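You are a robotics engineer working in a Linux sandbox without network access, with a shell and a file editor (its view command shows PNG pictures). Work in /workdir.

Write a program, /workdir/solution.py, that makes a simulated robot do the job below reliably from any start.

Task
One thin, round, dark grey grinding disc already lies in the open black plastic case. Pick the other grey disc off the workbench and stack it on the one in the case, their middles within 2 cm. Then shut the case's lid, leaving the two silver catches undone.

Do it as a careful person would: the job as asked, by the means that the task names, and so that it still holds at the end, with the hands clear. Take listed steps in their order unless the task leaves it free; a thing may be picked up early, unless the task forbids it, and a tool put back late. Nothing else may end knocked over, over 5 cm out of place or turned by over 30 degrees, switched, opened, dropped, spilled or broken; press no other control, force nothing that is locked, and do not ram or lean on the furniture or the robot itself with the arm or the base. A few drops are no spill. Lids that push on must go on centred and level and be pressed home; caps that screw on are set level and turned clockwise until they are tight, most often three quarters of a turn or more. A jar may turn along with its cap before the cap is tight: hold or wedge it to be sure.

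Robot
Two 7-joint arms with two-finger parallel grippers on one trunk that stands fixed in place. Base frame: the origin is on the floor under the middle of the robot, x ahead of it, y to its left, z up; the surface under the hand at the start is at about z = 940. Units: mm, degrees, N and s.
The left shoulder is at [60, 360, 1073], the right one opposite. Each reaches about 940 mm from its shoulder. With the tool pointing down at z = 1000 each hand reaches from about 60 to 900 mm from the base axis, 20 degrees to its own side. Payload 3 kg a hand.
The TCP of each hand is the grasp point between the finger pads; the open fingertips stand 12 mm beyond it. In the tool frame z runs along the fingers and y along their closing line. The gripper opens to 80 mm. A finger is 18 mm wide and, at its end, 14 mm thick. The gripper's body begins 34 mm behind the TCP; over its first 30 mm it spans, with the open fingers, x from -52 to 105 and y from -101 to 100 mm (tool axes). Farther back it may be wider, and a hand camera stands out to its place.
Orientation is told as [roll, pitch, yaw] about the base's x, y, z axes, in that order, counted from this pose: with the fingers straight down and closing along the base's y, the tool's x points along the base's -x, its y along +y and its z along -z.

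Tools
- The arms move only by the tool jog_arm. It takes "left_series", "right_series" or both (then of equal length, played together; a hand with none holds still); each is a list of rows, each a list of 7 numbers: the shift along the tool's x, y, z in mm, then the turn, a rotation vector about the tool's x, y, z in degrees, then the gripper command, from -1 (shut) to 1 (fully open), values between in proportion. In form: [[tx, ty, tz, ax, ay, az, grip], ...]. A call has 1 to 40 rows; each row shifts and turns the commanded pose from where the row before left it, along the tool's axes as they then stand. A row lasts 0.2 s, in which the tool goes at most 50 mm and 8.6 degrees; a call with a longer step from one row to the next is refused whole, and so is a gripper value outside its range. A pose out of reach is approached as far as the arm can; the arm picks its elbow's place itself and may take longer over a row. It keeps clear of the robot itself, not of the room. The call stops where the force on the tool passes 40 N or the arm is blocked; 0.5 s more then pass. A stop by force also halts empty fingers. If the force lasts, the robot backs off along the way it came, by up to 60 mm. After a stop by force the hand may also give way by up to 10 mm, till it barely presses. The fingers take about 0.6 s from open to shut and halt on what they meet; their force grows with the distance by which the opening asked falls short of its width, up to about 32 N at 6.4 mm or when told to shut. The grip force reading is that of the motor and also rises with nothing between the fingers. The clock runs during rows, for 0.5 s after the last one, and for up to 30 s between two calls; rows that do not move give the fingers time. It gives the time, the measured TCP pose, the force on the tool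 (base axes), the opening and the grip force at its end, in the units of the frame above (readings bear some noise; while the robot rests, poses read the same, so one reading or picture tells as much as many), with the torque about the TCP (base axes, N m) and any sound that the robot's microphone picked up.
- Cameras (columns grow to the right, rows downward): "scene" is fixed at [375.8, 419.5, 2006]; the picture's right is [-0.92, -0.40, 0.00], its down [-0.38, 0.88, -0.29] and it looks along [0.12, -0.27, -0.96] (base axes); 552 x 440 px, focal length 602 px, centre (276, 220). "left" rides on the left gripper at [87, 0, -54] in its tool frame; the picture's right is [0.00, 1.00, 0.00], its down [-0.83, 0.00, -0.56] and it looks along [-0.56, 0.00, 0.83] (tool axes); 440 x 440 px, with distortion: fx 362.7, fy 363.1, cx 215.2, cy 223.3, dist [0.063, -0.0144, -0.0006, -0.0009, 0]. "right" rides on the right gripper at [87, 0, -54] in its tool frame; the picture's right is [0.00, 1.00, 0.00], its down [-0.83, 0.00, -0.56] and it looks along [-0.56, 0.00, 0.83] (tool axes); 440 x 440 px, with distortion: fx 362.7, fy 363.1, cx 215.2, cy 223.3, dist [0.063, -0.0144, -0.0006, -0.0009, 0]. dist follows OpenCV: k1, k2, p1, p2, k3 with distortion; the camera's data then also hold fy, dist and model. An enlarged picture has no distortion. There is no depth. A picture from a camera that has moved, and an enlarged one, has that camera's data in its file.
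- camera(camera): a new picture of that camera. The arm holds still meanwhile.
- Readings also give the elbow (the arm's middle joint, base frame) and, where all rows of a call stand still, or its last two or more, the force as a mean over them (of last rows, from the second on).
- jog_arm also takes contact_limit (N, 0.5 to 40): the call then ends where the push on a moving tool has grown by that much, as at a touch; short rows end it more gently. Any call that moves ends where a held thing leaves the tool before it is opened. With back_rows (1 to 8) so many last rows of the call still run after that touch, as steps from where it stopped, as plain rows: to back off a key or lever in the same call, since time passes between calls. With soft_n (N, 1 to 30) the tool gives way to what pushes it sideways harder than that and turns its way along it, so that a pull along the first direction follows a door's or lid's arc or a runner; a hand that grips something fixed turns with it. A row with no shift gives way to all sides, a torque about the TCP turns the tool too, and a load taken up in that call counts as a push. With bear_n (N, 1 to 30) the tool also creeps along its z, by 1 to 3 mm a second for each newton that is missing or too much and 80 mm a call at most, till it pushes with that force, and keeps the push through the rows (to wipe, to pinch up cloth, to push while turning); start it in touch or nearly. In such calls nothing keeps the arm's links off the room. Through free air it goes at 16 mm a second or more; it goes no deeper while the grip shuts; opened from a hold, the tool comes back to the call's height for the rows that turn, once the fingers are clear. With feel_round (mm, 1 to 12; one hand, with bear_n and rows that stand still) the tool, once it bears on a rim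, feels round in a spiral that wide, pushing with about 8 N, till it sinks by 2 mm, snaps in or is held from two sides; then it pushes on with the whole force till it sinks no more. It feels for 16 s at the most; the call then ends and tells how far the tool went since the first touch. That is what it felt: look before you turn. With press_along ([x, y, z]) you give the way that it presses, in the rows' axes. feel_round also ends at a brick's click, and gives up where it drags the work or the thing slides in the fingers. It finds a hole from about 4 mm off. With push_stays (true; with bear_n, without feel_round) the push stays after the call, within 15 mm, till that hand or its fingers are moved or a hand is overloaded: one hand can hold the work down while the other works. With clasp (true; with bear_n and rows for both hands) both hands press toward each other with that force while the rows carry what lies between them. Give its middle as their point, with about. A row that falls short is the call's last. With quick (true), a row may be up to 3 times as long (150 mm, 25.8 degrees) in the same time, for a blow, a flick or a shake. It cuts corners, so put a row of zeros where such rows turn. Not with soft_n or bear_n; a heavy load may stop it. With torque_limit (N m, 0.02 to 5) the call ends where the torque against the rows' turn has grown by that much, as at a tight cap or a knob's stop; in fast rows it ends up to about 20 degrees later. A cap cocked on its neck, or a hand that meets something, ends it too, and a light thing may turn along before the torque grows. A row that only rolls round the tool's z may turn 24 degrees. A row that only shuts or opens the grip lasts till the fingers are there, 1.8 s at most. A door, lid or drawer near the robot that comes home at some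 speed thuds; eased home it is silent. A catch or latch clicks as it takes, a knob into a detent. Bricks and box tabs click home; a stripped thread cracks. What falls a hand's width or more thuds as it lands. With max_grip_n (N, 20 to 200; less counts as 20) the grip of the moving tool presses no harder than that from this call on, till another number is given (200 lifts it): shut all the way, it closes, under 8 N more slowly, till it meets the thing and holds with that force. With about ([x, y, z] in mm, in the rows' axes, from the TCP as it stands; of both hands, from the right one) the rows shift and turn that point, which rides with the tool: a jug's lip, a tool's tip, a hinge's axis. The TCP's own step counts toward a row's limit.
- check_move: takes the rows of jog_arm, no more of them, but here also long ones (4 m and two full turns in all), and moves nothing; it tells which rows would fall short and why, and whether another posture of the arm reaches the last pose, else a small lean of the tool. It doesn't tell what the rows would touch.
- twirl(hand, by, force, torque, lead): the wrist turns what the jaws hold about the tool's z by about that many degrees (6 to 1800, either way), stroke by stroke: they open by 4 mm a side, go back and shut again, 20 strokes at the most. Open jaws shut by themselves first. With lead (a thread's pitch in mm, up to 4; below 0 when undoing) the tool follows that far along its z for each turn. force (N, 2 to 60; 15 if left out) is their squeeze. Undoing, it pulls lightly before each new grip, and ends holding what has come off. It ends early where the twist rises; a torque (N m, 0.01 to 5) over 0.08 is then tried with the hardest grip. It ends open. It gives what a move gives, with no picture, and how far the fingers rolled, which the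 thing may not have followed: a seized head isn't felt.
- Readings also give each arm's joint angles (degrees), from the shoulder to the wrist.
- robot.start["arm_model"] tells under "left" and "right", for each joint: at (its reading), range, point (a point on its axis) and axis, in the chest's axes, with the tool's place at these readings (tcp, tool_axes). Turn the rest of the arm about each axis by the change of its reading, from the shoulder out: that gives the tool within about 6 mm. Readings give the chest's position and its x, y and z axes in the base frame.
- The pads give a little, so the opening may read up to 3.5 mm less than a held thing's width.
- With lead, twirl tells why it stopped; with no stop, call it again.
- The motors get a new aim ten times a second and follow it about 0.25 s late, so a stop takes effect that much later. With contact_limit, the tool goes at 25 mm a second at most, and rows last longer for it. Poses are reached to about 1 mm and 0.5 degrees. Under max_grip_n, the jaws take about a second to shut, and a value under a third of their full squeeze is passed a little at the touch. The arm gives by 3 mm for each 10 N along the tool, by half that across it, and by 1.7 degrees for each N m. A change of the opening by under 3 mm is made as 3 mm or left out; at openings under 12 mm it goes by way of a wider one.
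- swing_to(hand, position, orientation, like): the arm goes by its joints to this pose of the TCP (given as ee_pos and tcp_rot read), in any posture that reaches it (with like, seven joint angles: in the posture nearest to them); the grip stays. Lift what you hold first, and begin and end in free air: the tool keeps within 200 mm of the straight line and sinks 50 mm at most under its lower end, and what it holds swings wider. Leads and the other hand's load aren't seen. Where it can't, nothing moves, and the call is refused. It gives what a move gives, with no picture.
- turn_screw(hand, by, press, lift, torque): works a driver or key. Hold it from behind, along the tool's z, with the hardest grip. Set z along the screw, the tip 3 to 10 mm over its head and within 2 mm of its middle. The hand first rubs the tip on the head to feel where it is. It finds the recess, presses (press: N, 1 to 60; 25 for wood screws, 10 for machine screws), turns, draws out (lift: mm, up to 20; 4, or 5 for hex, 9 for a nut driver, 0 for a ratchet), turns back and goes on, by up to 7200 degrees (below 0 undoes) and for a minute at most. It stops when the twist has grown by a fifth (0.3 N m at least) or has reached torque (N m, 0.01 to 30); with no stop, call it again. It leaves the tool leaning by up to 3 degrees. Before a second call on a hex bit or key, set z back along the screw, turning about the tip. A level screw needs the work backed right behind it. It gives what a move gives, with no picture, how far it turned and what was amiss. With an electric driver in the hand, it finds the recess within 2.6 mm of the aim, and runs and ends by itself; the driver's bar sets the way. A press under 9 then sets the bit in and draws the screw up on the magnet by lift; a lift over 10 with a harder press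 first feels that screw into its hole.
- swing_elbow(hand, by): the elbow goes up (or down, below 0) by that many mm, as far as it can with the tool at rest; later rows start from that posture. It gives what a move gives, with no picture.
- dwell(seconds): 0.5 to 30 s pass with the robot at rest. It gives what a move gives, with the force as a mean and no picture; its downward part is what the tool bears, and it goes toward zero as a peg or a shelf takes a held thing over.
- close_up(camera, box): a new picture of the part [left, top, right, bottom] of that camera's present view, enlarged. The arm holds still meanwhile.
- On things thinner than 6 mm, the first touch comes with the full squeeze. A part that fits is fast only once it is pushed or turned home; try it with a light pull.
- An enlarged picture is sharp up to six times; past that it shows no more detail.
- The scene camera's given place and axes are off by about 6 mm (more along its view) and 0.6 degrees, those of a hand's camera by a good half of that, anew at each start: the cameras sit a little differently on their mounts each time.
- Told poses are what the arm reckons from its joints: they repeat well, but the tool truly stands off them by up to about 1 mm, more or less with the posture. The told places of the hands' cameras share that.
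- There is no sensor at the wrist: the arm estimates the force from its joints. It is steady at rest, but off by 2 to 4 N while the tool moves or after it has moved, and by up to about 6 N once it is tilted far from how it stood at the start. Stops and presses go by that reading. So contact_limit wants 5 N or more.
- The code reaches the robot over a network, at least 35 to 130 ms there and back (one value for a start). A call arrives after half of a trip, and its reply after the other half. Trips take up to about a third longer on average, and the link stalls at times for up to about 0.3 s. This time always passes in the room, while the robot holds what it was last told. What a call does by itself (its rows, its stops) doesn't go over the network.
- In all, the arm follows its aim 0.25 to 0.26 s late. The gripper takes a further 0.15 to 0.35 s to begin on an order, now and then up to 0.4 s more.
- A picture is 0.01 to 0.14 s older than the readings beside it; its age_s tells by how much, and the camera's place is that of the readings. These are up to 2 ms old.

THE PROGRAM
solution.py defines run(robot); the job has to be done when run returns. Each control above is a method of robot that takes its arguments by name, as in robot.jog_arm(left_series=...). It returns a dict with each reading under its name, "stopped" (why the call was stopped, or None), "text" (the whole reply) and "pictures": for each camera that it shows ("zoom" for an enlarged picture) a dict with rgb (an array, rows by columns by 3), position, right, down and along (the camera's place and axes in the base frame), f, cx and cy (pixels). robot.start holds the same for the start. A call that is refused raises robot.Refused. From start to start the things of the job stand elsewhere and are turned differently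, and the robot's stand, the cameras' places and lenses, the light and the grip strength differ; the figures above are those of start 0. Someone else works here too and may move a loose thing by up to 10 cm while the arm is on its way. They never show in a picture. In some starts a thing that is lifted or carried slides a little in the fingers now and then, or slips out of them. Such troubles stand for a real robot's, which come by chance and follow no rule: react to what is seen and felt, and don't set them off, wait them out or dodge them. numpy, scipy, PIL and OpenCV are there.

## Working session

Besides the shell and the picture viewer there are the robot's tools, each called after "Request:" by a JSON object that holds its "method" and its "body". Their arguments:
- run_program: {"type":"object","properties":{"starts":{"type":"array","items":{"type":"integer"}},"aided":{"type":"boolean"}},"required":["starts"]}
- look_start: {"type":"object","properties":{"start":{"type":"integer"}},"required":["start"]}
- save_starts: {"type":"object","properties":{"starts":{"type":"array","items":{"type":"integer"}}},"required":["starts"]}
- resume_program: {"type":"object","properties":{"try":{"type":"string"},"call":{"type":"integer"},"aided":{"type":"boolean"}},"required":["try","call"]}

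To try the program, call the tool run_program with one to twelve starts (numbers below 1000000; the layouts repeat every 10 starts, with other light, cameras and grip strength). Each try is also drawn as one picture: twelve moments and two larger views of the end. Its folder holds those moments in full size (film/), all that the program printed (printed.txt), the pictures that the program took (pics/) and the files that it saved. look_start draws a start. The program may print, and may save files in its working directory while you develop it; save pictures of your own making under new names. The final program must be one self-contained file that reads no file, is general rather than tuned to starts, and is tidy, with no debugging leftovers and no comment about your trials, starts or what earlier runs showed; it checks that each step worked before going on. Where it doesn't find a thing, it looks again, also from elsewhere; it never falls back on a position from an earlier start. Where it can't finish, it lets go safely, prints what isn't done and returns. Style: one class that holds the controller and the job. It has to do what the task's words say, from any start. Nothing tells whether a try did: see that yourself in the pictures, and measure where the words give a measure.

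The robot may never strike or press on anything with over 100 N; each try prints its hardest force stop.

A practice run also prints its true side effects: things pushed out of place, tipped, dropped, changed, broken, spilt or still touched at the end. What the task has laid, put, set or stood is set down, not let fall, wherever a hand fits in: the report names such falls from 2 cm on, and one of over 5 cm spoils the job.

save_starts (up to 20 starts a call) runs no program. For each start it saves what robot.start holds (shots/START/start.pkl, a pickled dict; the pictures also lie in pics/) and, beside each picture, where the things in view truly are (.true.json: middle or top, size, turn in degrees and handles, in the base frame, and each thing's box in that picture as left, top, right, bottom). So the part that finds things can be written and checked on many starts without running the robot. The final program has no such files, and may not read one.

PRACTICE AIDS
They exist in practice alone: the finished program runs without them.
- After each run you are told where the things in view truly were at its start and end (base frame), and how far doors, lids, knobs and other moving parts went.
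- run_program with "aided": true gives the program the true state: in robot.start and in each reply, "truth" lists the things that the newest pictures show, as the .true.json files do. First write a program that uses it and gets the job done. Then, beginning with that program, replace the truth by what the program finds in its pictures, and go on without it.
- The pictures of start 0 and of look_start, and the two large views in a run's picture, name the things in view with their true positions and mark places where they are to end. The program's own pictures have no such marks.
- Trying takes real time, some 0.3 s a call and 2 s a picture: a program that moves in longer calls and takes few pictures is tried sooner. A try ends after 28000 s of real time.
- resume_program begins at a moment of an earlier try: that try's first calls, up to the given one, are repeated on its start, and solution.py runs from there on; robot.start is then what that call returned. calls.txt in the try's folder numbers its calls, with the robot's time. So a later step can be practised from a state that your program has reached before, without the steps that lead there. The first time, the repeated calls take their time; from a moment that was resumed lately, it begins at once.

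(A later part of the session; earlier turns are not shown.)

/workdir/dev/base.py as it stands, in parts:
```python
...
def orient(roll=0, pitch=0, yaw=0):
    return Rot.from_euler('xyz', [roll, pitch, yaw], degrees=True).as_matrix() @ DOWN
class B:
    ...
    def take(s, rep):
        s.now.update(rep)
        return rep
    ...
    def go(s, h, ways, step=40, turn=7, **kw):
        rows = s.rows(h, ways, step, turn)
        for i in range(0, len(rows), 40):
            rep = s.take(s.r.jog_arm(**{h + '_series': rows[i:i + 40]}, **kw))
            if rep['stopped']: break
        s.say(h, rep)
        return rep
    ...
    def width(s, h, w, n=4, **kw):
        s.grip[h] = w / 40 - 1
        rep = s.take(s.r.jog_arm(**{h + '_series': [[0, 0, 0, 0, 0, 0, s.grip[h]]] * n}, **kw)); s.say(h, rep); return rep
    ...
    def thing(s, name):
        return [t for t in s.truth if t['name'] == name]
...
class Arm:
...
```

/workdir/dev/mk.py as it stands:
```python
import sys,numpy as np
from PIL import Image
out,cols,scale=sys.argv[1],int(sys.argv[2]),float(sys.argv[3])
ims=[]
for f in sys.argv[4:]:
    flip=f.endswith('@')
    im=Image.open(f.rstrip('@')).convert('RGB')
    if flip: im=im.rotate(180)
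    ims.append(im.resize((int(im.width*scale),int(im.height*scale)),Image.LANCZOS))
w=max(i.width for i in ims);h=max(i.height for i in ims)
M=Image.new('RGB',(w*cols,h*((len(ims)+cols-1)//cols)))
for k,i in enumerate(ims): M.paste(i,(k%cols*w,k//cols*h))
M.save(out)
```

Request:
{"method": "run_program", "body": {"starts": [0], "aided": true}}

```text
start 0: the program ran to its end; ended at 37 s after 30 calls; force stops 0; side effects: grinding disc was dropped, not set down; picture: runs/004_start0/film.png
truly, at the start (base frame, mm): grinding disc middle [660.0, 464.0, 942.0], turned 163.0 degrees; grinding disc middle [495.0, 95.0, 946.0], turned 180.0 degrees; bit case lid middle [599.0, 117.0, 1054.0], turned to 110.0 degrees (shut 0.0, open 110.0); left catch of the bit case middle [444.0, 248.0, 970.0], turned to 70.0 degrees (shut 0.0, open 70.0); right catch of the bit case middle [408.0, 48.0, 970.0], turned to 70.0 degrees (shut 0.0, open 70.0); grinding point middle [509.0, 194.0, 951.0], turned -10.0 degrees; brown paper middle [412.0, -80.0, 941.0], its own corners [[446.0, 23.0, 940.0], [361.0, 16.0, 940.0], [378.0, -183.0, 940.0], [463.0, -176.0, 940.0]], 100% lying open; grinding point middle [504.0, 165.0, 951.0], turned -10.0 degrees; bit case middle [500.0, 135.0, 967.0], turned -100.0 degrees
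truly, at the end (base frame, mm): grinding disc middle [660.0, 464.0, 942.0], turned 161.0 degrees; grinding disc middle [501.0, 126.0, 946.0], turned -180.0 degrees; bit case lid middle [599.0, 117.0, 1054.0], turned to 110.0 degrees (shut 0.0, open 110.0); bit case middle [500.0, 135.0, 967.0], turned -100.0 degrees; grinding point middle [504.0, 165.0, 951.0], turned -10.0 degrees; right catch of the bit case middle [408.0, 48.0, 970.0], turned to 70.0 degrees (shut 0.0, open 70.0); grinding point middle [509.0, 194.0, 951.0], turned -10.0 degrees; left catch of the bit case middle [444.0, 248.0, 970.0], turned to 70.0 degrees (shut 0.0, open 70.0); rag middle [571.0, -297.0, 954.0], its own corners [[580.0, -276.0, 941.0], [489.0, -247.0, 941.0], [577.0, -404.0, 941.0], [700.0, -310.0, 941.0]], 27% lying open; brown paper middle [412.0, -80.0, 941.0], its own corners [[446.0, 23.0, 940.0], [361.0, 16.0, 940.0], [378.0, -183.0, 940.0], [463.0, -176.0, 940.0]], 100% lying open
truly, parts that move: bit case lid turns from 0 (shut) to 110 (open) degrees: 110 at the start, 110 to 110 on the way, 110 at the end; left catch of the bit case turns from 0 (shut) to 70 (open) degrees: 70 at the start, 70 to 70 on the way, 70 at the end; right catch of the bit case turns from 0 (shut) to 70 (open) degrees: 70 at the start, 70 to 70 on the way, 70 at the end
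0, None), ('bit case', [500.0, 135.0, 967.0], None, 0), ('right catch of the bit case', [408.0, 48.0, 970.0], 70.0, None), ('left catch of the bit case', [444.0, 248.0, 970.0], 70.0, None)]
left t 32.4 [494.9, 95.1, 961.2] [0.1, 0.0, -10.0] F [-1.9, 0.9, 0.6] T [-0.02, -0.3, -0.16] w 0.0 23.3 q [19.6, 2.2, 11.8, 133.6, -0.7, 44.3, 21.9] el [141.9, 312.9, 1385.9] stop stopped in row 18 (left hand): the force on the tool changed by as much as was asked; the commanded pose now lies on the row's line, as far along as the tool got []
left t 33.4 [495.0, 95.1, 961.3] [0.1, 0.0, -10.0] F [-2.7, 1.3, 2.4] T [-0.03, -0.3, -0.21] w 0.0 23.9 q [19.6, 2.2, 11.8, 133.6, -0.7, 44.3, 21.9] el [141.9, 312.9, 1385.9] stop None []
  cam left [('grinding disc', [660.0, 464.0, 942.0], None, 0), ('grinding disc', [495.0, 95.0, 946.0], None, 0), ('bit case lid', [599.0, 117.0, 1054.0], 110.0, None), ('bit case', [500.0, 135.0, 967.0], None, 0), ('right catch of the bit case', [408.0, 48.0, 970.0], 70.0, None), ('left catch of the bit case', [444.0, 248.0, 970.0], 70.0, None)]
  cam right [('grinding disc', [660.0, 464.0, 942.0], None, 0), ('grinding disc', [495.0, 95.0, 946.0], None, 0), ('bit case lid', [599.0, 117.0, 1054.0], 110.0, None), ('bit case', [500.0, 135.0, 967.0], None, 0), ('right catch of the bit case', [408.0, 48.0, 970.0], 70.0, None), ('left catch of the bit case', [444.0, 248.0, 970.0], 70.0, None)]
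left t 35.6 [495.0, 95.0, 961.6] [-0.5, 0.1, -10.1] F [-1.2, -0.6, -0.9] T [-0.05, -0.16, -0.01] w 67.7 0.1 q [19.5, 2.1, 11.7, 133.6, 0.1, 44.2, 21.1] el [141.1, 313.0, 1386.1] stop None []
  cam left [('grinding disc', [660.0, 464.0, 942.0], None, 0), ('grinding disc', [501.0, 126.0, 946.0], None, 0), ('bit case lid', [599.0, 117.0, 1054.0], 110.0, None), ('bit case', [500.0, 135.0, 967.0], None, 0), ('right catch of the bit case', [408.0, 48.0, 970.0], 70.0, None), ('left catch of the bit case', [444.0, 248.0, 970.0], 70.0, None)]
left t 37.3 [494.3, 95.1, 1059.8] [0.1, -0.3, -10.1] F [0.0, -1.3, -0.2] T [-0.09, -0.03, -0.14] w 67.7 0.0 q [19.4, -6.1, 11.8, 127.3, 1.2, 58.4, 20.4] el [99.1, 329.2, 1396.1] stop None []
  cam left [('grinding disc', [660.0, 464.0, 942.0], None, 0), ('grinding disc', [501.0, 126.0, 946.0], None, 0), ('bit case lid', [599.0, 117.0, 1054.0], 110.0, None), ('bit case', [500.0, 135.0, 967.0], None, 0), ('right catch of the bit case', [408.0, 48.0, 970.0], 70.0, None), ('left catch of the bit case', [444.0, 248.0, 970.0], 70.0, None)]
```

```bash
cd /workdir; grep -E "^left t|^  cam|stopped|sound" runs/004_start0/printed.txt | cut -c1-260; cat runs/004_start0/calls.txt | tr '\n' ';'; ls runs/004_start0/pics/*.png; python3 dev/mk.py v.png 4 1 $(ls runs/004_start0/pics/*.png | tail -n +4)
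```

```text
left t 7.6 [660.5, 464.1, 1050.1] [0.0, 0.1, -10.2] F [-2.2, -0.2, 0.2] T [-0.16, -0.21, 0.0] w 79.9 0.1 q [2.4, 12.0, -13.1, 106.5, 3.0, 62.0, -22.1] el [205.0, 372.9, 1365.0] stop None []
  cam left [('grinding disc', [660.0, 464.0, 942.0], None, 0), ('grinding disc', [495.0, 95.0, 946.0], None, 0), ('bit case lid', [599.0, 117.0, 1054.0], 110.0, None), ('right catch of the bit case', [408.0, 48.0, 970.0], 70.0, None), ('left catch of the bit c
left t 8.9 [660.4, 463.8, 974.6] [0.0, 0.0, -9.7] F [0.3, 0.1, 0.4] T [-0.13, 0.01, -0.05] w 79.9 0.0 q [1.9, 16.6, -12.5, 111.8, 4.5, 52.0, -22.5] el [228.0, 372.0, 1353.1] stop None []
  cam left [('grinding disc', [660.0, 464.0, 942.0], None, 0), ('grinding disc', [495.0, 95.0, 946.0], None, 0), ('bit case lid', [599.0, 117.0, 1054.0], 110.0, None), ('right catch of the bit case', [408.0, 48.0, 970.0], 70.0, None), ('left catch of the bit c
left t 9.8 [659.2, 463.7, 958.6] [0.1, -0.1, -10.2] F [-0.2, -1.2, -0.1] T [0.26, -0.06, 0.06] w 79.9 0.1 q [1.7, 17.8, -12.2, 112.7, 4.8, 49.9, -23.3] el [233.9, 371.8, 1348.9] stop None []
left t 10.8 [659.5, 464.0, 958.1] [0.0, -0.1, -10.2] F [-0.9, -0.5, 0.1] T [0.04, -0.24, 0.01] w 79.9 0.0 q [1.7, 17.8, -12.2, 112.7, 4.8, 49.9, -23.3] el [233.9, 371.8, 1348.9] stop None []
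left t 13.6 [659.3, 464.2, 952.4] [0.0, 0.0, -10.2] F [0.2, -1.8, 1.4] T [0.22, -0.16, -0.08] w 79.9 0.0 q [1.6, 18.3, -12.1, 112.9, 5.0, 49.3, -23.4] el [236.0, 372.0, 1348.1] stop stopped in row 11 (left hand): the force on the tool changed by as much as was
stopped in row 11 (left hand): the force on the tool changed by as much as was asked; the commanded pose now lies on the row's line, as far along as the tool got
left t 14.6 [659.3, 464.2, 952.4] [0.0, 0.0, -10.2] F [0.1, -1.7, 1.4] T [0.21, -0.17, -0.07] w 79.9 0.0 q [1.6, 18.3, -12.1, 112.9, 5.0, 49.2, -23.4] el [236.0, 372.0, 1348.1] stop None []
left t 15.4 [660.0, 464.0, 952.5] [0.0, 0.0, -9.7] F [0.1, -1.3, -0.6] T [0.15, -0.01, 0.01] w 79.9 0.1 q [1.7, 18.4, -12.2, 112.7, 5.0, 49.3, -22.9] el [237.1, 372.0, 1347.0] stop None []
left t 16.5 [660.0, 464.3, 952.6] [0.0, 0.0, -9.7] F [0.3, -1.4, -0.6] T [0.17, 0.01, -0.02] w 79.9 0.1 q [1.7, 18.4, -12.2, 112.7, 5.0, 49.3, -22.9] el [237.1, 372.0, 1347.0] stop None []
left t 18.2 [660.0, 464.3, 952.6] [0.0, 0.0, -9.7] F [0.3, -1.4, -0.5] T [0.15, 0.01, 0.0] w 58.1 32.1 q [1.7, 18.4, -12.2, 112.7, 5.0, 49.3, -22.9] el [237.1, 372.0, 1347.0] stop None []
left t 19.2 [660.0, 464.3, 952.6] [0.0, 0.0, -9.7] F [0.2, -1.4, -0.5] T [0.15, 0.0, -0.02] w 58.1 31.5 q [1.7, 18.4, -12.2, 112.7, 5.0, 49.3, -22.9] el [237.1, 372.0, 1347.0] stop None []
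  cam left [('grinding disc', [660.0, 464.0, 943.0], None, 0), ('grinding disc', [495.0, 95.0, 946.0], None, 0), ('bit case lid', [599.0, 117.0, 1054.0], 110.0, None), ('right catch of the bit case', [408.0, 48.0, 970.0], 70.0, None), ('left catch of the bit c
left t 20.5 [659.9, 463.7, 1060.2] [-0.1, -0.1, -10.1] F [-1.8, -0.3, 1.0] T [-0.16, -0.29, -0.14] w 27.5 0.0 q [1.9, 11.1, -12.5, 106.0, 2.8, 63.1, -21.8] el [200.9, 373.0, 1367.0] stop stopped in row 3 (left hand): the held thing left the tool; the commanded
  cam left [('grinding disc', [660.0, 464.0, 942.0], None, 0), ('grinding disc', [495.0, 95.0, 946.0], None, 0), ('bit case lid', [599.0, 117.0, 1054.0], 110.0, None), ('right catch of the bit case', [408.0, 48.0, 970.0], 70.0, None), ('left catch of the bit c
left t 23.6 [494.8, 94.6, 1060.7] [0.2, 0.0, -9.9] F [-1.1, 0.2, 0.5] T [-0.16, -0.18, -0.16] w 0.0 23.6 q [19.7, -5.8, 11.5, 126.8, 1.1, 59.0, 20.6] el [100.0, 328.0, 1396.1] stop None []
  cam left [('grinding disc', [660.0, 464.0, 942.0], None, 0), ('grinding disc', [495.0, 95.0, 946.0], None, 0), ('bit case lid', [599.0, 117.0, 1054.0], 110.0, None), ('bit case', [500.0, 135.0, 967.0], None, 0), ('right catch of the bit case', [408.0, 48.0, 
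  cam right [('grinding disc', [660.0, 464.0, 942.0], None, 0), ('grinding disc', [495.0, 95.0, 946.0], None, 0), ('bit case lid', [599.0, 117.0, 1054.0], 110.0, None), ('bit case', [500.0, 135.0, 967.0], None, 0), ('right catch of the bit case', [408.0, 48.0,
left t 27.9 [494.9, 94.3, 974.9] [0.1, 0.0, -10.0] F [-1.5, -0.5, 2.3] T [0.0, -0.18, 0.02] w 0.0 23.6 q [19.7, 0.8, 11.8, 132.9, -0.3, 46.3, 21.7] el [135.1, 314.7, 1388.0] stop None []
  cam left [('grinding disc', [660.0, 464.0, 942.0], None, 0), ('grinding disc', [495.0, 95.0, 946.0], None, 0), ('bit case lid', [599.0, 117.0, 1054.0], 110.0, None), ('bit case', [500.0, 135.0, 967.0], None, 0), ('right catch of the bit case', [408.0, 48.0, 
  cam right [('grinding disc', [660.0, 464.0, 942.0], None, 0), ('grinding disc', [495.0, 95.0, 946.0], None, 0), ('bit case lid', [599.0, 117.0, 1054.0], 110.0, None), ('bit case', [500.0, 135.0, 967.0], None, 0), ('right catch of the bit case', [408.0, 48.0,
left t 32.4 [494.9, 95.1, 961.2] [0.1, 0.0, -10.0] F [-1.9, 0.9, 0.6] T [-0.02, -0.3, -0.16] w 0.0 23.3 q [19.6, 2.2, 11.8, 133.6, -0.7, 44.3, 21.9] el [141.9, 312.9, 1385.9] stop stopped in row 18 (left hand): the force on the tool changed by as much as was a
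left t 33.4 [495.0, 95.1, 961.3] [0.1, 0.0, -10.0] F [-2.7, 1.3, 2.4] T [-0.03, -0.3, -0.21] w 0.0 23.9 q [19.6, 2.2, 11.8, 133.6, -0.7, 44.3, 21.9] el [141.9, 312.9, 1385.9] stop None []
  cam left [('grinding disc', [660.0, 464.0, 942.0], None, 0), ('grinding disc', [495.0, 95.0, 946.0], None, 0), ('bit case lid', [599.0, 117.0, 1054.0], 110.0, None), ('bit case', [500.0, 135.0, 967.0], None, 0), ('right catch of the bit case', [408.0, 48.0, 
  cam right [('grinding disc', [660.0, 464.0, 942.0], None, 0), ('grinding disc', [495.0, 95.0, 946.0], None, 0), ('bit case lid', [599.0, 117.0, 1054.0], 110.0, None), ('bit case', [500.0, 135.0, 967.0], None, 0), ('right catch of the bit case', [408.0, 48.0,
left t 35.6 [495.0, 95.0, 961.6] [-0.5, 0.1, -10.1] F [-1.2, -0.6, -0.9] T [-0.05, -0.16, -0.01] w 67.7 0.1 q [19.5, 2.1, 11.7, 133.6, 0.1, 44.2, 21.1] el [141.1, 313.0, 1386.1] stop None []
  cam left [('grinding disc', [660.0, 464.0, 942.0], None, 0), ('grinding disc', [501.0, 126.0, 946.0], None, 0), ('bit case lid', [599.0, 117.0, 1054.0], 110.0, None), ('bit case', [500.0, 135.0, 967.0], None, 0), ('right catch of the bit case', [408.0, 48.0,
left t 37.3 [494.3, 95.1, 1059.8] [0.1, -0.3, -10.1] F [0.0, -1.3, -0.2] T [-0.09, -0.03, -0.14] w 67.7 0.0 q [19.4, -6.1, 11.8, 127.3, 1.2, 58.4, 20.4] el [99.1, 329.2, 1396.1] stop None []
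  cam left [('grinding disc', [660.0, 464.0, 942.0], None, 0), ('grinding disc', [501.0, 126.0, 946.0], None, 0), ('bit case lid', [599.0, 117.0, 1054.0], 110.0, None), ('bit case', [500.0, 135.0, 967.0], None, 0), ('right catch of the bit case', [408.0, 48.0,
1 4.4 s jog_arm;2 7.6 s jog_arm;3 7.7 s camera;4 8.9 s jog_arm;5 9.0 s camera;6 9.8 s jog_arm;7 10.8 s jog_arm;8 13.6 s jog_arm;9 14.6 s jog_arm;10 15.4 s jog_arm;11 16.5 s jog_arm;12 18.2 s jog_arm;13 19.2 s jog_arm;14 19.3 s camera;15 20.5 s jog_arm;16 20.6 s camera;17 23.6 s jog_arm;18 23.7 s camera;19 23.9 s camera;20 27.9 s jog_arm;21 28.0 s camera;22 28.1 s camera;23 32.4 s jog_arm;24 33.4 s jog_arm;25 33.5 s camera;26 33.6 s camera;27 35.6 s jog_arm;28 35.7 s camera;29 37.3 s jog_arm;30 37.4 s camera;runs/004_start0/pics/000_left.png
runs/004_start0/pics/000_right.png
runs/004_start0/pics/000_scene.png
runs/004_start0/pics/004_left.png
runs/004_start0/pics/006_left.png
runs/004_start0/pics/017_left.png
runs/004_start0/pics/019_left.png
runs/004_start0/pics/021_left.png
runs/004_start0/pics/022_right.png
runs/004_start0/pics/025_left.png
runs/004_start0/pics/026_right.png
runs/004_start0/pics/030_left.png
runs/004_start0/pics/031_right.png
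runs/004_start0/pics/033_left.png
runs/004_start0/pics/035_left.png
```

View /workdir/v.png

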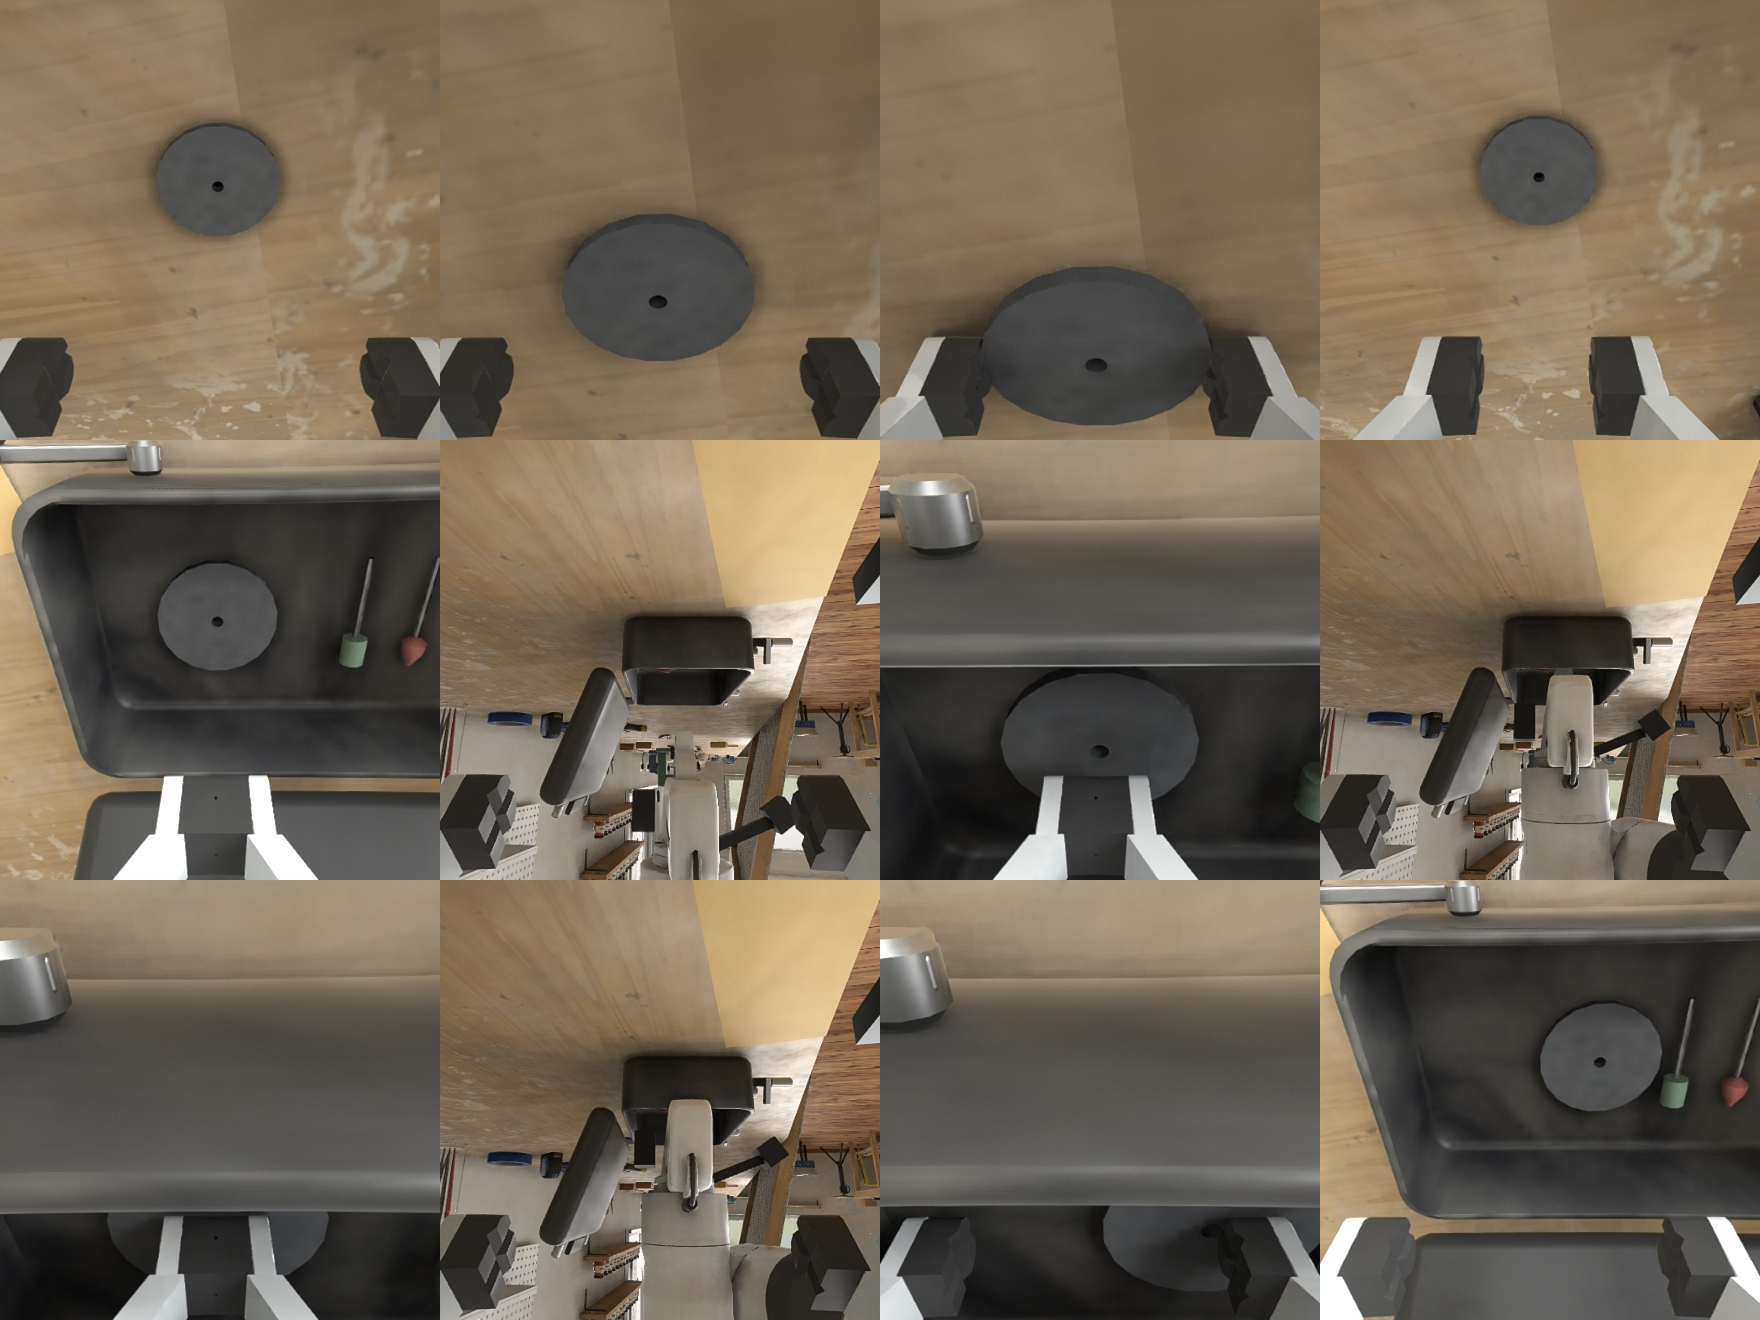

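```bash
cd /workdir; grep "held thing" runs/004_start0/printed.txt; cat > dev/e4.py <<'E'
def run(robot):
    b = B(robot); A = Arm(robot.start, 'left')
    c = np.array(b.thing('bit case')[0]['centre']) * [1, 1, 0]
    ds = sorted([np.array(t['centre']) for t in b.thing('grinding disc')], key=lambda p: np.linalg.norm(p - c))
    goal, d = ds
    def cam(n):
        rep = b.take(robot.camera(camera=n)); b.truth = rep['truth']
        print('  cam', n, [(t['centre'], t.get('yaw'), t.get('tilt'), t['foot_top_z']) for t in b.truth if 'disc' in t['name']])
    def disc():
        return max([np.array(t['centre']) for t in b.thing('grinding disc')], key=lambda p: np.linalg.norm(p - c))
    R = orient(0, 0, -10)
    b.go('left', [([d[0], d[1], 1200], R), ([d[0], d[1], 1050], R)]); cam('left')
    for k, (zz, step) in enumerate([(952.6, 5), (952.6, 40), (952.0, 40), (953.5, 40)]):
        d = disc(); print('TRY', zz, step)
        b.go('left', [([d[0], d[1], 960], R)]); b.width('left', 80, 2)
        b.go('left', [([d[0], d[1], zz], R)], step=3); b.width('left', 80, 1)
        b.width('left', 0, 1)
        rep = b.go('left', [([d[0], d[1], 1060], R)], step=step); cam('left')
        if not rep['stopped']:
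            rep = b.go('left', [([d[0] - 50, d[1] + 50, 1060], R), ([d[0], d[1], 1060], R)]); cam('left')
        if not rep['stopped']:
            b.go('left', [([d[0], d[1], 960], R)]); b.go('left', [([d[0], d[1], zz + .5], R)], step=3)
        b.width('left', 80, 1)
        b.go('left', [([d[0], d[1], 1050], R)]); cam('left')
E
cat dev/base.py dev/e4.py > solution.py
```

```text
left t 20.5 [659.9, 463.7, 1060.2] [-0.1, -0.1, -10.1] F [-1.8, -0.3, 1.0] T [-0.16, -0.29, -0.14] w 27.5 0.0 q [1.9, 11.1, -12.5, 106.0, 2.8, 63.1, -21.8] el [200.9, 373.0, 1367.0] stop stopped in row 3 (left hand): the held thing left the tool; the commanded pose is now the measured one []
```

Request:
{"method": "run_program", "body": {"starts": [0,10,1], "aided": true}}

```text
start 0: the program ran to its end; ended at 62 s after 56 calls; force stops 0; side effects: none; picture: runs/005_start0/film.png
truly, at the start (base frame, mm): grinding disc middle [660.0, 464.0, 942.0], turned 163.0 degrees; grinding disc middle [495.0, 95.0, 946.0], turned 180.0 degrees; bit case lid middle [599.0, 117.0, 1054.0], turned to 110.0 degrees (shut 0.0, open 110.0); left catch of the bit case middle [444.0, 248.0, 970.0], turned to 70.0 degrees (shut 0.0, open 70.0); right catch of the bit case middle [408.0, 48.0, 970.0], turned to 70.0 degrees (shut 0.0, open 70.0); grinding point middle [509.0, 194.0, 951.0], turned -10.0 degrees; brown paper middle [412.0, -80.0, 941.0], its own corners [[446.0, 23.0, 940.0], [361.0, 16.0, 940.0], [378.0, -183.0, 940.0], [463.0, -176.0, 940.0]], 100% lying open; grinding point middle [504.0, 165.0, 951.0], turned -10.0 degrees; bit case middle [500.0, 135.0, 967.0], turned -100.0 degrees
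truly, at the end (base frame, mm): grinding disc middle [665.0, 422.0, 942.0], turned 161.0 degrees; grinding disc middle [495.0, 95.0, 946.0], turned 180.0 degrees; bit case lid middle [599.0, 117.0, 1054.0], turned to 110.0 degrees (shut 0.0, open 110.0); grinding point middle [509.0, 194.0, 951.0], turned -10.0 degrees; left catch of the bit case middle [444.0, 248.0, 970.0], turned to 70.0 degrees (shut 0.0, open 70.0); spring clamp middle [768.0, 678.0, 952.0], turned -120.0 degrees; grinding point middle [504.0, 165.0, 951.0], turned -10.0 degrees; bit case middle [500.0, 135.0, 967.0], turned -100.0 degrees; right catch of the bit case middle [408.0, 48.0, 970.0], turned to 70.0 degrees (shut 0.0, open 70.0); brown paper middle [412.0, -80.0, 941.0], its own corners [[446.0, 23.0, 940.0], [361.0, 16.0, 940.0], [378.0, -183.0, 940.0], [463.0, -176.0, 940.0]], 100% lying open
truly, parts that move: bit case lid turns from 0 (shut) to 110 (open) degrees: 110 at the start, 110 to 110 on the way, 110 at the end; left catch of the bit case turns from 0 (shut) to 70 (open) degrees: 70 at the start, 70 to 70 on the way, 70 at the end; right catch of the bit case turns from 0 (shut) to 70 (open) degrees: 70 at the start, 70 to 70 on the way, 70 at the end
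 95.0, 946.0], 180.0, 0, [944.0, 949.0])]
TRY 953.5 40
left t 48.7 [664.8, 422.1, 959.5] [0.2, 0.0, -10.0] F [-0.8, 0.1, 1.7] T [-0.16, -0.15, 0.04] w 79.9 0.1 q [1.7, 17.4, -8.0, 112.8, 2.8, 49.9, -17.7] el [232.9, 366.0, 1350.1] stop None []
left t 49.7 [664.8, 422.2, 959.9] [0.2, -0.1, -10.0] F [-0.7, -0.1, 1.6] T [0.0, -0.08, -0.02] w 79.9 0.0 q [1.7, 17.4, -8.0, 112.8, 2.9, 50.0, -17.8] el [232.9, 366.0, 1350.1] stop None []
left t 50.9 [663.5, 422.0, 953.5] [0.2, -0.1, -10.0] F [-0.9, -0.5, 2.2] T [0.04, -0.17, 0.04] w 79.9 0.0 q [1.7, 17.7, -7.9, 113.3, 3.0, 49.1, -17.8] el [233.9, 365.9, 1348.9] stop None []
left t 51.7 [663.4, 422.0, 953.8] [0.2, -0.1, -10.0] F [-1.0, -0.6, 2.2] T [0.04, -0.19, 0.04] w 79.9 0.0 q [1.7, 17.7, -7.9, 113.3, 3.0, 49.1, -17.8] el [233.9, 365.9, 1348.9] stop None []
left t 53.5 [663.4, 422.0, 953.8] [0.2, -0.1, -10.0] F [-0.9, -0.5, 2.2] T [-0.01, -0.2, 0.02] w 58.1 31.6 q [1.7, 17.7, -7.9, 113.3, 3.0, 49.1, -17.8] el [233.9, 365.9, 1348.9] stop None []
left t 54.6 [664.3, 422.7, 1059.8] [-0.1, 0.4, -10.0] F [-0.8, -0.4, -1.2] T [-0.02, -0.1, -0.18] w 58.1 31.9 q [1.7, 11.1, -8.1, 105.9, 1.7, 63.5, -17.0] el [201.0, 368.0, 1367.0] stop None []
  cam left [([665.0, 422.0, 1048.0], 161.0, 1, [1045.0, 1051.0]), ([495.0, 95.0, 946.0], 180.0, 0, [944.0, 949.0])]
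left t 56.2 [664.5, 421.5, 1060.0] [0.0, -0.2, -10.1] F [-2.4, 0.1, 0.6] T [-0.12, -0.16, -0.03] w 58.1 32.1 q [1.6, 10.8, -7.9, 106.4, 1.7, 62.8, -17.0] el [200.0, 367.8, 1368.0] stop None []
  cam left [([665.0, 421.0, 1048.0], 161.0, 0, [1046.0, 1051.0]), ([495.0, 95.0, 946.0], 180.0, 0, [944.0, 949.0])]
left t 57.5 [663.8, 422.0, 960.6] [-0.1, -0.3, -10.0] F [-1.2, 0.6, 1.8] T [-0.23, -0.2, -0.04] w 58.1 31.9 q [1.0, 17.1, -7.3, 113.1, 3.0, 49.7, -18.0] el [230.8, 367.1, 1350.9] stop None []
left t 59.0 [664.0, 422.3, 953.9] [0.1, 0.2, -10.0] F [-1.2, 0.3, 2.4] T [-0.23, -0.1, -0.03] w 58.1 32.1 q [1.1, 17.9, -7.4, 112.9, 2.8, 49.6, -17.7] el [235.0, 366.9, 1349.0] stop None []
left t 60.2 [663.9, 422.3, 953.8] [0.0, 0.2, -10.0] F [-0.5, 0.2, 1.0] T [-0.24, -0.05, -0.04] w 79.9 0.1 q [1.1, 17.9, -7.4, 112.9, 2.8, 49.6, -17.8] el [235.0, 366.9, 1349.0] stop None []
left t 61.4 [664.6, 421.6, 1050.4] [0.0, 0.2, -10.0] F [-0.1, -0.5, -0.8] T [-0.14, 0.02, -0.1] w 79.9 0.1 q [1.3, 11.3, -7.5, 107.0, 1.6, 61.9, -16.9] el [203.2, 367.9, 1367.0] stop None []
  cam left [([665.0, 422.0, 942.0], 161.0, 0, [940.0, 945.0]), ([495.0, 95.0, 946.0], 180.0, 0, [944.0, 949.0])]

start 10: the program ran to its end; ended at 51 s after 50 calls; force stops 0; side effects: grinding disc was dropped, not set down; picture: runs/005_start10/film.png
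truly, at the start (base frame, mm): grinding disc middle [660.0, 464.0, 942.0], turned 163.0 degrees; grinding disc middle [495.0, 95.0, 946.0], turned 180.0 degrees; bit case lid middle [599.0, 117.0, 1054.0], turned to 110.0 degrees (shut 0.0, open 110.0); left catch of the bit case middle [444.0, 248.0, 970.0], turned to 70.0 degrees (shut 0.0, open 70.0); right catch of the bit case middle [408.0, 48.0, 970.0], turned to 70.0 degrees (shut 0.0, open 70.0); brown paper middle [412.0, -80.0, 941.0], its own corners [[446.0, 23.0, 940.0], [361.0, 16.0, 940.0], [378.0, -183.0, 940.0], [463.0, -176.0, 940.0]], 100% lying open; bit case middle [500.0, 135.0, 967.0], turned -100.0 degrees; grinding point middle [509.0, 194.0, 951.0], turned -10.0 degrees; rag middle [571.0, -297.0, 954.0], its own corners [[580.0, -276.0, 941.0], [489.0, -247.0, 941.0], [577.0, -404.0, 941.0], [700.0, -310.0, 941.0]], 27% lying open; grinding point middle [504.0, 165.0, 951.0], turned -10.0 degrees
truly, at the end (base frame, mm): grinding disc middle [651.0, 489.0, 942.0], turned 162.0 degrees; grinding disc middle [495.0, 95.0, 946.0], turned 180.0 degrees; bit case lid middle [599.0, 117.0, 1054.0], turned to 110.0 degrees (shut 0.0, open 110.0); spring clamp middle [768.0, 678.0, 952.0], turned -120.0 degrees; left catch of the bit case middle [444.0, 248.0, 970.0], turned to 70.0 degrees (shut 0.0, open 70.0); grinding point middle [509.0, 194.0, 951.0], turned -10.0 degrees; right catch of the bit case middle [408.0, 48.0, 970.0], turned to 70.0 degrees (shut 0.0, open 70.0); grinding point middle [504.0, 165.0, 951.0], turned -10.0 degrees; brown paper middle [412.0, -80.0, 941.0], its own corners [[446.0, 23.0, 940.0], [361.0, 16.0, 940.0], [378.0, -183.0, 940.0], [463.0, -176.0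, 940.0]], 100% lying open; bit case middle [500.0, 135.0, 967.0], turned -100.0 degrees; rag middle [571.0, -297.0, 954.0], its own corners [[580.0, -276.0, 941.0], [489.0, -247.0, 941.0], [577.0, -404.0, 941.0], [700.0, -310.0, 941.0]], 27% lying open
truly, parts that move: bit case lid turns from 0 (shut) to 110 (open) degrees: 110 at the start, 110 to 110 on the way, 110 at the end; left catch of the bit case turns from 0 (shut) to 70 (open) degrees: 70 at the start, 70 to 70 on the way, 70 at the end; right catch of the bit case turns from 0 (shut) to 70 (open) degrees: 70 at the start, 70 to 70 on the way, 70 at the end
eft t 40.2 [659.7, 466.3, 1050.1] [0.1, -0.4, -10.0] F [-1.7, -1.0, 0.8] T [-0.03, -0.23, 0.06] w 79.6 0.1 q [-0.1, 11.5, -10.6, 107.1, 2.5, 61.2, -21.7] el [201.9, 375.0, 1366.9] stop None []
  cam left [([664.0, 466.0, 942.0], 161.0, 0, [940.0, 945.0]), ([495.0, 95.0, 946.0], 180.0, 0, [944.0, 949.0])]
TRY 953.5 40
left t 41.4 [663.5, 466.0, 960.3] [-0.2, 0.4, -10.0] F [-1.2, 1.2, 0.2] T [-0.21, -0.12, 0.09] w 79.6 0.1 q [-0.7, 18.4, -9.9, 111.1, 4.1, 51.2, -22.7] el [237.0, 376.0, 1347.1] stop None []
left t 42.4 [663.5, 465.9, 960.4] [-0.2, 0.3, -10.0] F [-1.2, 1.4, 0.2] T [-0.21, -0.17, 0.07] w 79.6 0.0 q [-0.7, 18.4, -9.9, 111.2, 4.1, 51.2, -22.7] el [237.0, 376.0, 1347.1] stop None []
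left t 43.5 [663.6, 466.0, 953.3] [0.0, -0.1, -10.0] F [-1.0, -0.3, 0.9] T [-0.17, -0.14, -0.03] w 79.6 0.1 q [-0.7, 18.8, -9.9, 111.9, 4.1, 49.5, -22.7] el [237.8, 375.9, 1345.9] stop None []
left t 44.3 [663.5, 466.0, 953.2] [0.0, -0.1, -10.0] F [-1.0, -0.2, 0.9] T [-0.22, -0.12, -0.02] w 79.6 0.0 q [-0.7, 18.8, -9.9, 111.9, 4.2, 49.5, -22.7] el [237.8, 375.9, 1345.9] stop None []
left t 46.1 [664.3, 466.1, 952.5] [0.0, -0.1, -10.0] F [-1.7, 0.5, -0.7] T [-0.19, -0.27, 0.01] w 58.0 39.9 q [-0.7, 18.9, -9.8, 111.8, 4.2, 49.5, -22.8] el [239.1, 376.0, 1345.9] stop None []
left t 47.3 [664.2, 465.7, 1060.4] [0.1, -0.1, -10.0] F [-2.5, 1.1, -1.6] T [-0.2, -0.31, 0.0] w 58.0 40.1 q [-0.4, 11.8, -10.2, 105.1, 2.3, 63.2, -21.4] el [204.0, 376.0, 1366.0] stop None []
  cam left [([664.0, 466.0, 1050.0], 161.0, 0, [1047.0, 1053.0]), ([495.0, 95.0, 946.0], 180.0, 0, [944.0, 949.0])]
left t 49.0 [664.0, 465.4, 1059.7] [0.2, 0.4, -9.9] F [-0.9, -0.3, 0.9] T [0.07, -0.07, 0.23] w 0.0 30.7 q [-0.5, 12.0, -10.0, 104.7, 1.9, 63.8, -21.1] el [205.1, 376.1, 1365.0] stop stopped in row 4 (left hand): the held thing left the tool; the commanded pose is now the measured one ['heard: thud']
  cam left [([651.0, 489.0, 942.0], 162.0, 0, [940.0, 945.0]), ([495.0, 95.0, 946.0], 180.0, 0, [944.0, 949.0])]
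left t 50.4 [663.7, 465.3, 1059.6] [0.2, 0.4, -9.9] F [-1.1, -0.3, 1.4] T [0.04, -0.11, 0.18] w 80.0 0.0 q [-0.5, 12.0, -10.0, 104.7, 1.9, 63.8, -21.1] el [205.1, 376.1, 1365.0] stop None []
left t 51.1 [663.2, 466.2, 1050.5] [-0.3, 0.1, -9.9] F [-1.4, -2.5, 0.3] T [0.3, -0.13, -0.15] w 80.0 0.0 q [-0.8, 12.4, -10.0, 105.7, 2.6, 62.4, -21.6] el [207.0, 375.9, 1364.1] stop None []
  cam left [([651.0, 489.0, 942.0], 162.0, 0, [940.0, 945.0]), ([495.0, 95.0, 946.0], 180.0, 0, [944.0, 949.0])]

start 1: the program ran to its end; ended at 62 s after 58 calls; force stops 0; side effects: none; picture: runs/005_start1/film.png
truly, at the start (base frame, mm): grinding disc middle [598.0, 312.0, 942.0], turned 115.0 degrees; grinding disc middle [445.0, 95.0, 946.0], turned 180.0 degrees; bit case lid middle [549.0, 117.0, 1054.0], turned to 110.0 degrees (shut 0.0, open 110.0); right catch of the bit case middle [358.0, 48.0, 970.0], turned to 70.0 degrees (shut 0.0, open 70.0); bit case middle [450.0, 135.0, 967.0], turned -100.0 degrees; brown paper middle [362.0, -80.0, 941.0], its own corners [[396.0, 23.0, 940.0], [311.0, 16.0, 940.0], [328.0, -183.0, 940.0], [413.0, -176.0, 940.0]], 100% lying open; grinding point middle [454.0, 165.0, 951.0], turned -10.0 degrees; grinding point middle [459.0, 194.0, 951.0], turned -10.0 degrees; left catch of the bit case middle [394.0, 248.0, 970.0], turned to 70.0 degrees (shut 0.0, open 70.0); rag middle [521.0, -297.0, 954.0], its own corners [[530.0, -276.0, 941.0], [438.0, -247.0, 941.0], [527.0, -405.0, 941.0], [650.0, -310.0, 941.0]], 27% lying open
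truly, at the end (base frame, mm): grinding disc middle [597.0, 313.0, 942.0], turned 107.0 degrees; grinding disc middle [443.0, 91.0, 946.0], turned 178.0 degrees; bit case lid middle [547.0, 108.0, 1054.0], turned to 109.7 degrees (shut 0.0, open 110.0); grinding point middle [459.0, 190.0, 951.0], turned -12.0 degrees; left catch of the bit case middle [396.0, 245.0, 970.0], turned to 70.0 degrees (shut 0.0, open 70.0); grinding point middle [454.0, 160.0, 951.0], turned -12.0 degrees; bit case middle [449.0, 130.0, 967.0], turned -102.0 degrees; right catch of the bit case middle [354.0, 46.0, 970.0], turned to 70.0 degrees (shut 0.0, open 70.0); brown paper middle [362.0, -80.0, 941.0], its own corners [[396.0, 23.0, 940.0], [311.0, 16.0, 940.0], [328.0, -183.0, 940.0], [413.0, -176.0, 940.0]], 100% lying open; spring clamp middle [719.0, 678.0, 952.0], turned -120.0 degrees; radio volume knob middle [941.0, 98.0, 996.0], turned to 0.0 degrees (shut 0.0, open 270.0); radio middle [992.0, 150.0, 1036.0], turned -90.0 degrees; radio tuning knob middle [941.0, 51.0, 996.0], turned to 0.0 degrees (shut 0.0, open 270.0); rag middle [521.0, -297.0, 954.0], its own corners [[530.0, -276.0, 941.0], [438.0, -247.0, 941.0], [527.0, -405.0, 941.0], [650.0, -310.0, 941.0]], 27% lying open
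truly, parts that move: bit case lid turns from 0 (shut) to 110 (open) degrees: 110 at the start, 109 to 110 on the way, 109.7 at the end; right catch of the bit case turns from 0 (shut) to 70 (open) degrees: 70 at the start, 70 to 70 on the way, 70 at the end; left catch of the bit case turns from 0 (shut) to 70 (open) degrees: 70 at the start, 70 to 70 on the way, 70 at the end; radio volume knob turns from 0 (shut) to 270 (open) degrees: 0 at the start, 0 to 0 on the way, 0 at the end; radio tuning knob turns from 0 (shut) to 270 (open) degrees: 0 at the start, 0 to 0 on the way, 0 at the end
98.4, 312.8, 959.7] [0.0, 0.0, -10.0] F [-2.0, 0.2, -0.5] T [-0.03, -0.28, -0.02] w 79.9 0.0 q [2.3, 7.1, 2.8, 127.3, -0.5, 45.7, -4.6] el [181.0, 351.3, 1376.0] stop None []
left t 48.8 [598.6, 312.6, 960.1] [0.0, 0.0, -10.0] F [-2.3, 0.3, -0.9] T [-0.04, -0.3, -0.05] w 79.9 0.1 q [2.3, 7.0, 2.8, 127.3, -0.5, 45.6, -4.6] el [179.9, 351.1, 1377.0] stop None []
left t 50.0 [598.7, 313.6, 953.7] [0.0, 0.0, -10.0] F [-1.0, -0.4, 0.7] T [0.05, -0.1, -0.04] w 79.9 0.2 q [2.2, 7.6, 2.7, 127.7, -0.5, 44.7, -4.7] el [182.9, 351.0, 1375.0] stop None []
left t 50.7 [598.7, 313.6, 953.8] [0.0, 0.0, -10.0] F [-1.1, -0.4, 0.8] T [0.05, -0.09, -0.04] w 79.9 0.0 q [2.2, 7.6, 2.7, 127.7, -0.5, 44.7, -4.7] el [182.9, 351.0, 1375.0] stop None []
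left t 52.4 [598.7, 313.6, 953.8] [0.0, 0.0, -10.0] F [-0.9, -0.3, 0.7] T [0.03, -0.08, -0.04] w 58.3 43.1 q [2.2, 7.6, 2.7, 127.7, -0.5, 44.8, -4.7] el [182.9, 351.0, 1375.0] stop None []
left t 54.2 [597.0, 312.8, 1059.8] [-0.2, -0.1, -10.0] F [-0.9, -0.6, -0.7] T [0.05, -0.05, -0.07] w 58.3 42.8 q [2.2, -0.8, 2.8, 121.3, 0.2, 59.4, -5.2] el [137.9, 352.9, 1390.0] stop None []
  cam left [([597.0, 313.0, 1048.0], 111.0, 0, [1046.0, 1051.0]), ([443.0, 91.0, 946.0], 178.0, 0, [944.0, 949.0])]
left t 55.6 [598.5, 313.4, 1059.8] [0.0, 0.1, -10.2] F [-1.7, 0.6, -0.3] T [-0.26, -0.17, 0.11] w 58.3 42.7 q [2.2, -0.4, 2.8, 120.8, 0.0, 59.8, -5.2] el [139.9, 353.1, 1390.0] stop None []
  cam left [([598.0, 313.0, 1049.0], 111.0, 0, [1046.0, 1051.0]), ([443.0, 91.0, 946.0], 178.0, 0, [944.0, 949.0])]
left t 57.2 [597.7, 312.7, 960.0] [0.0, 0.0, -10.1] F [-1.7, -1.4, 0.8] T [0.1, -0.19, -0.02] w 48.2 0.0 q [2.2, 6.9, 2.8, 127.5, -0.4, 45.6, -4.8] el [180.1, 351.0, 1377.1] stop stopped in row 3 (left hand): the held thing left the tool; the commanded pose is now the measured one []
left t 58.4 [597.7, 312.8, 957.5] [0.0, -0.1, -10.1] F [-3.5, 0.1, 8.9] T [0.07, 0.0, 0.08] w 0.0 30.2 q [2.2, 7.2, 2.8, 127.6, -0.5, 45.2, -4.8] el [181.2, 351.0, 1376.1] stop None []
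left t 60.4 [597.8, 312.7, 957.1] [0.0, 0.1, -10.1] F [-0.2, -0.5, 0.0] T [0.05, -0.01, 0.03] w 79.9 0.1 q [2.2, 7.2, 2.8, 127.5, -0.5, 45.3, -4.7] el [181.2, 351.0, 1376.1] stop None []
left t 61.5 [597.6, 313.6, 1047.0] [0.0, 0.1, -10.1] F [-0.9, -0.1, 0.2] T [-0.01, 0.05, -0.03] w 79.9 0.1 q [2.1, 0.1, 2.8, 122.1, 0.0, 57.9, -5.2] el [142.9, 352.8, 1388.9] stop None []
  cam left [([597.0, 313.0, 942.0], 107.0, 0, [940.0, 945.0]), ([443.0, 91.0, 946.0], 178.0, 0, [944.0, 949.0])]
```

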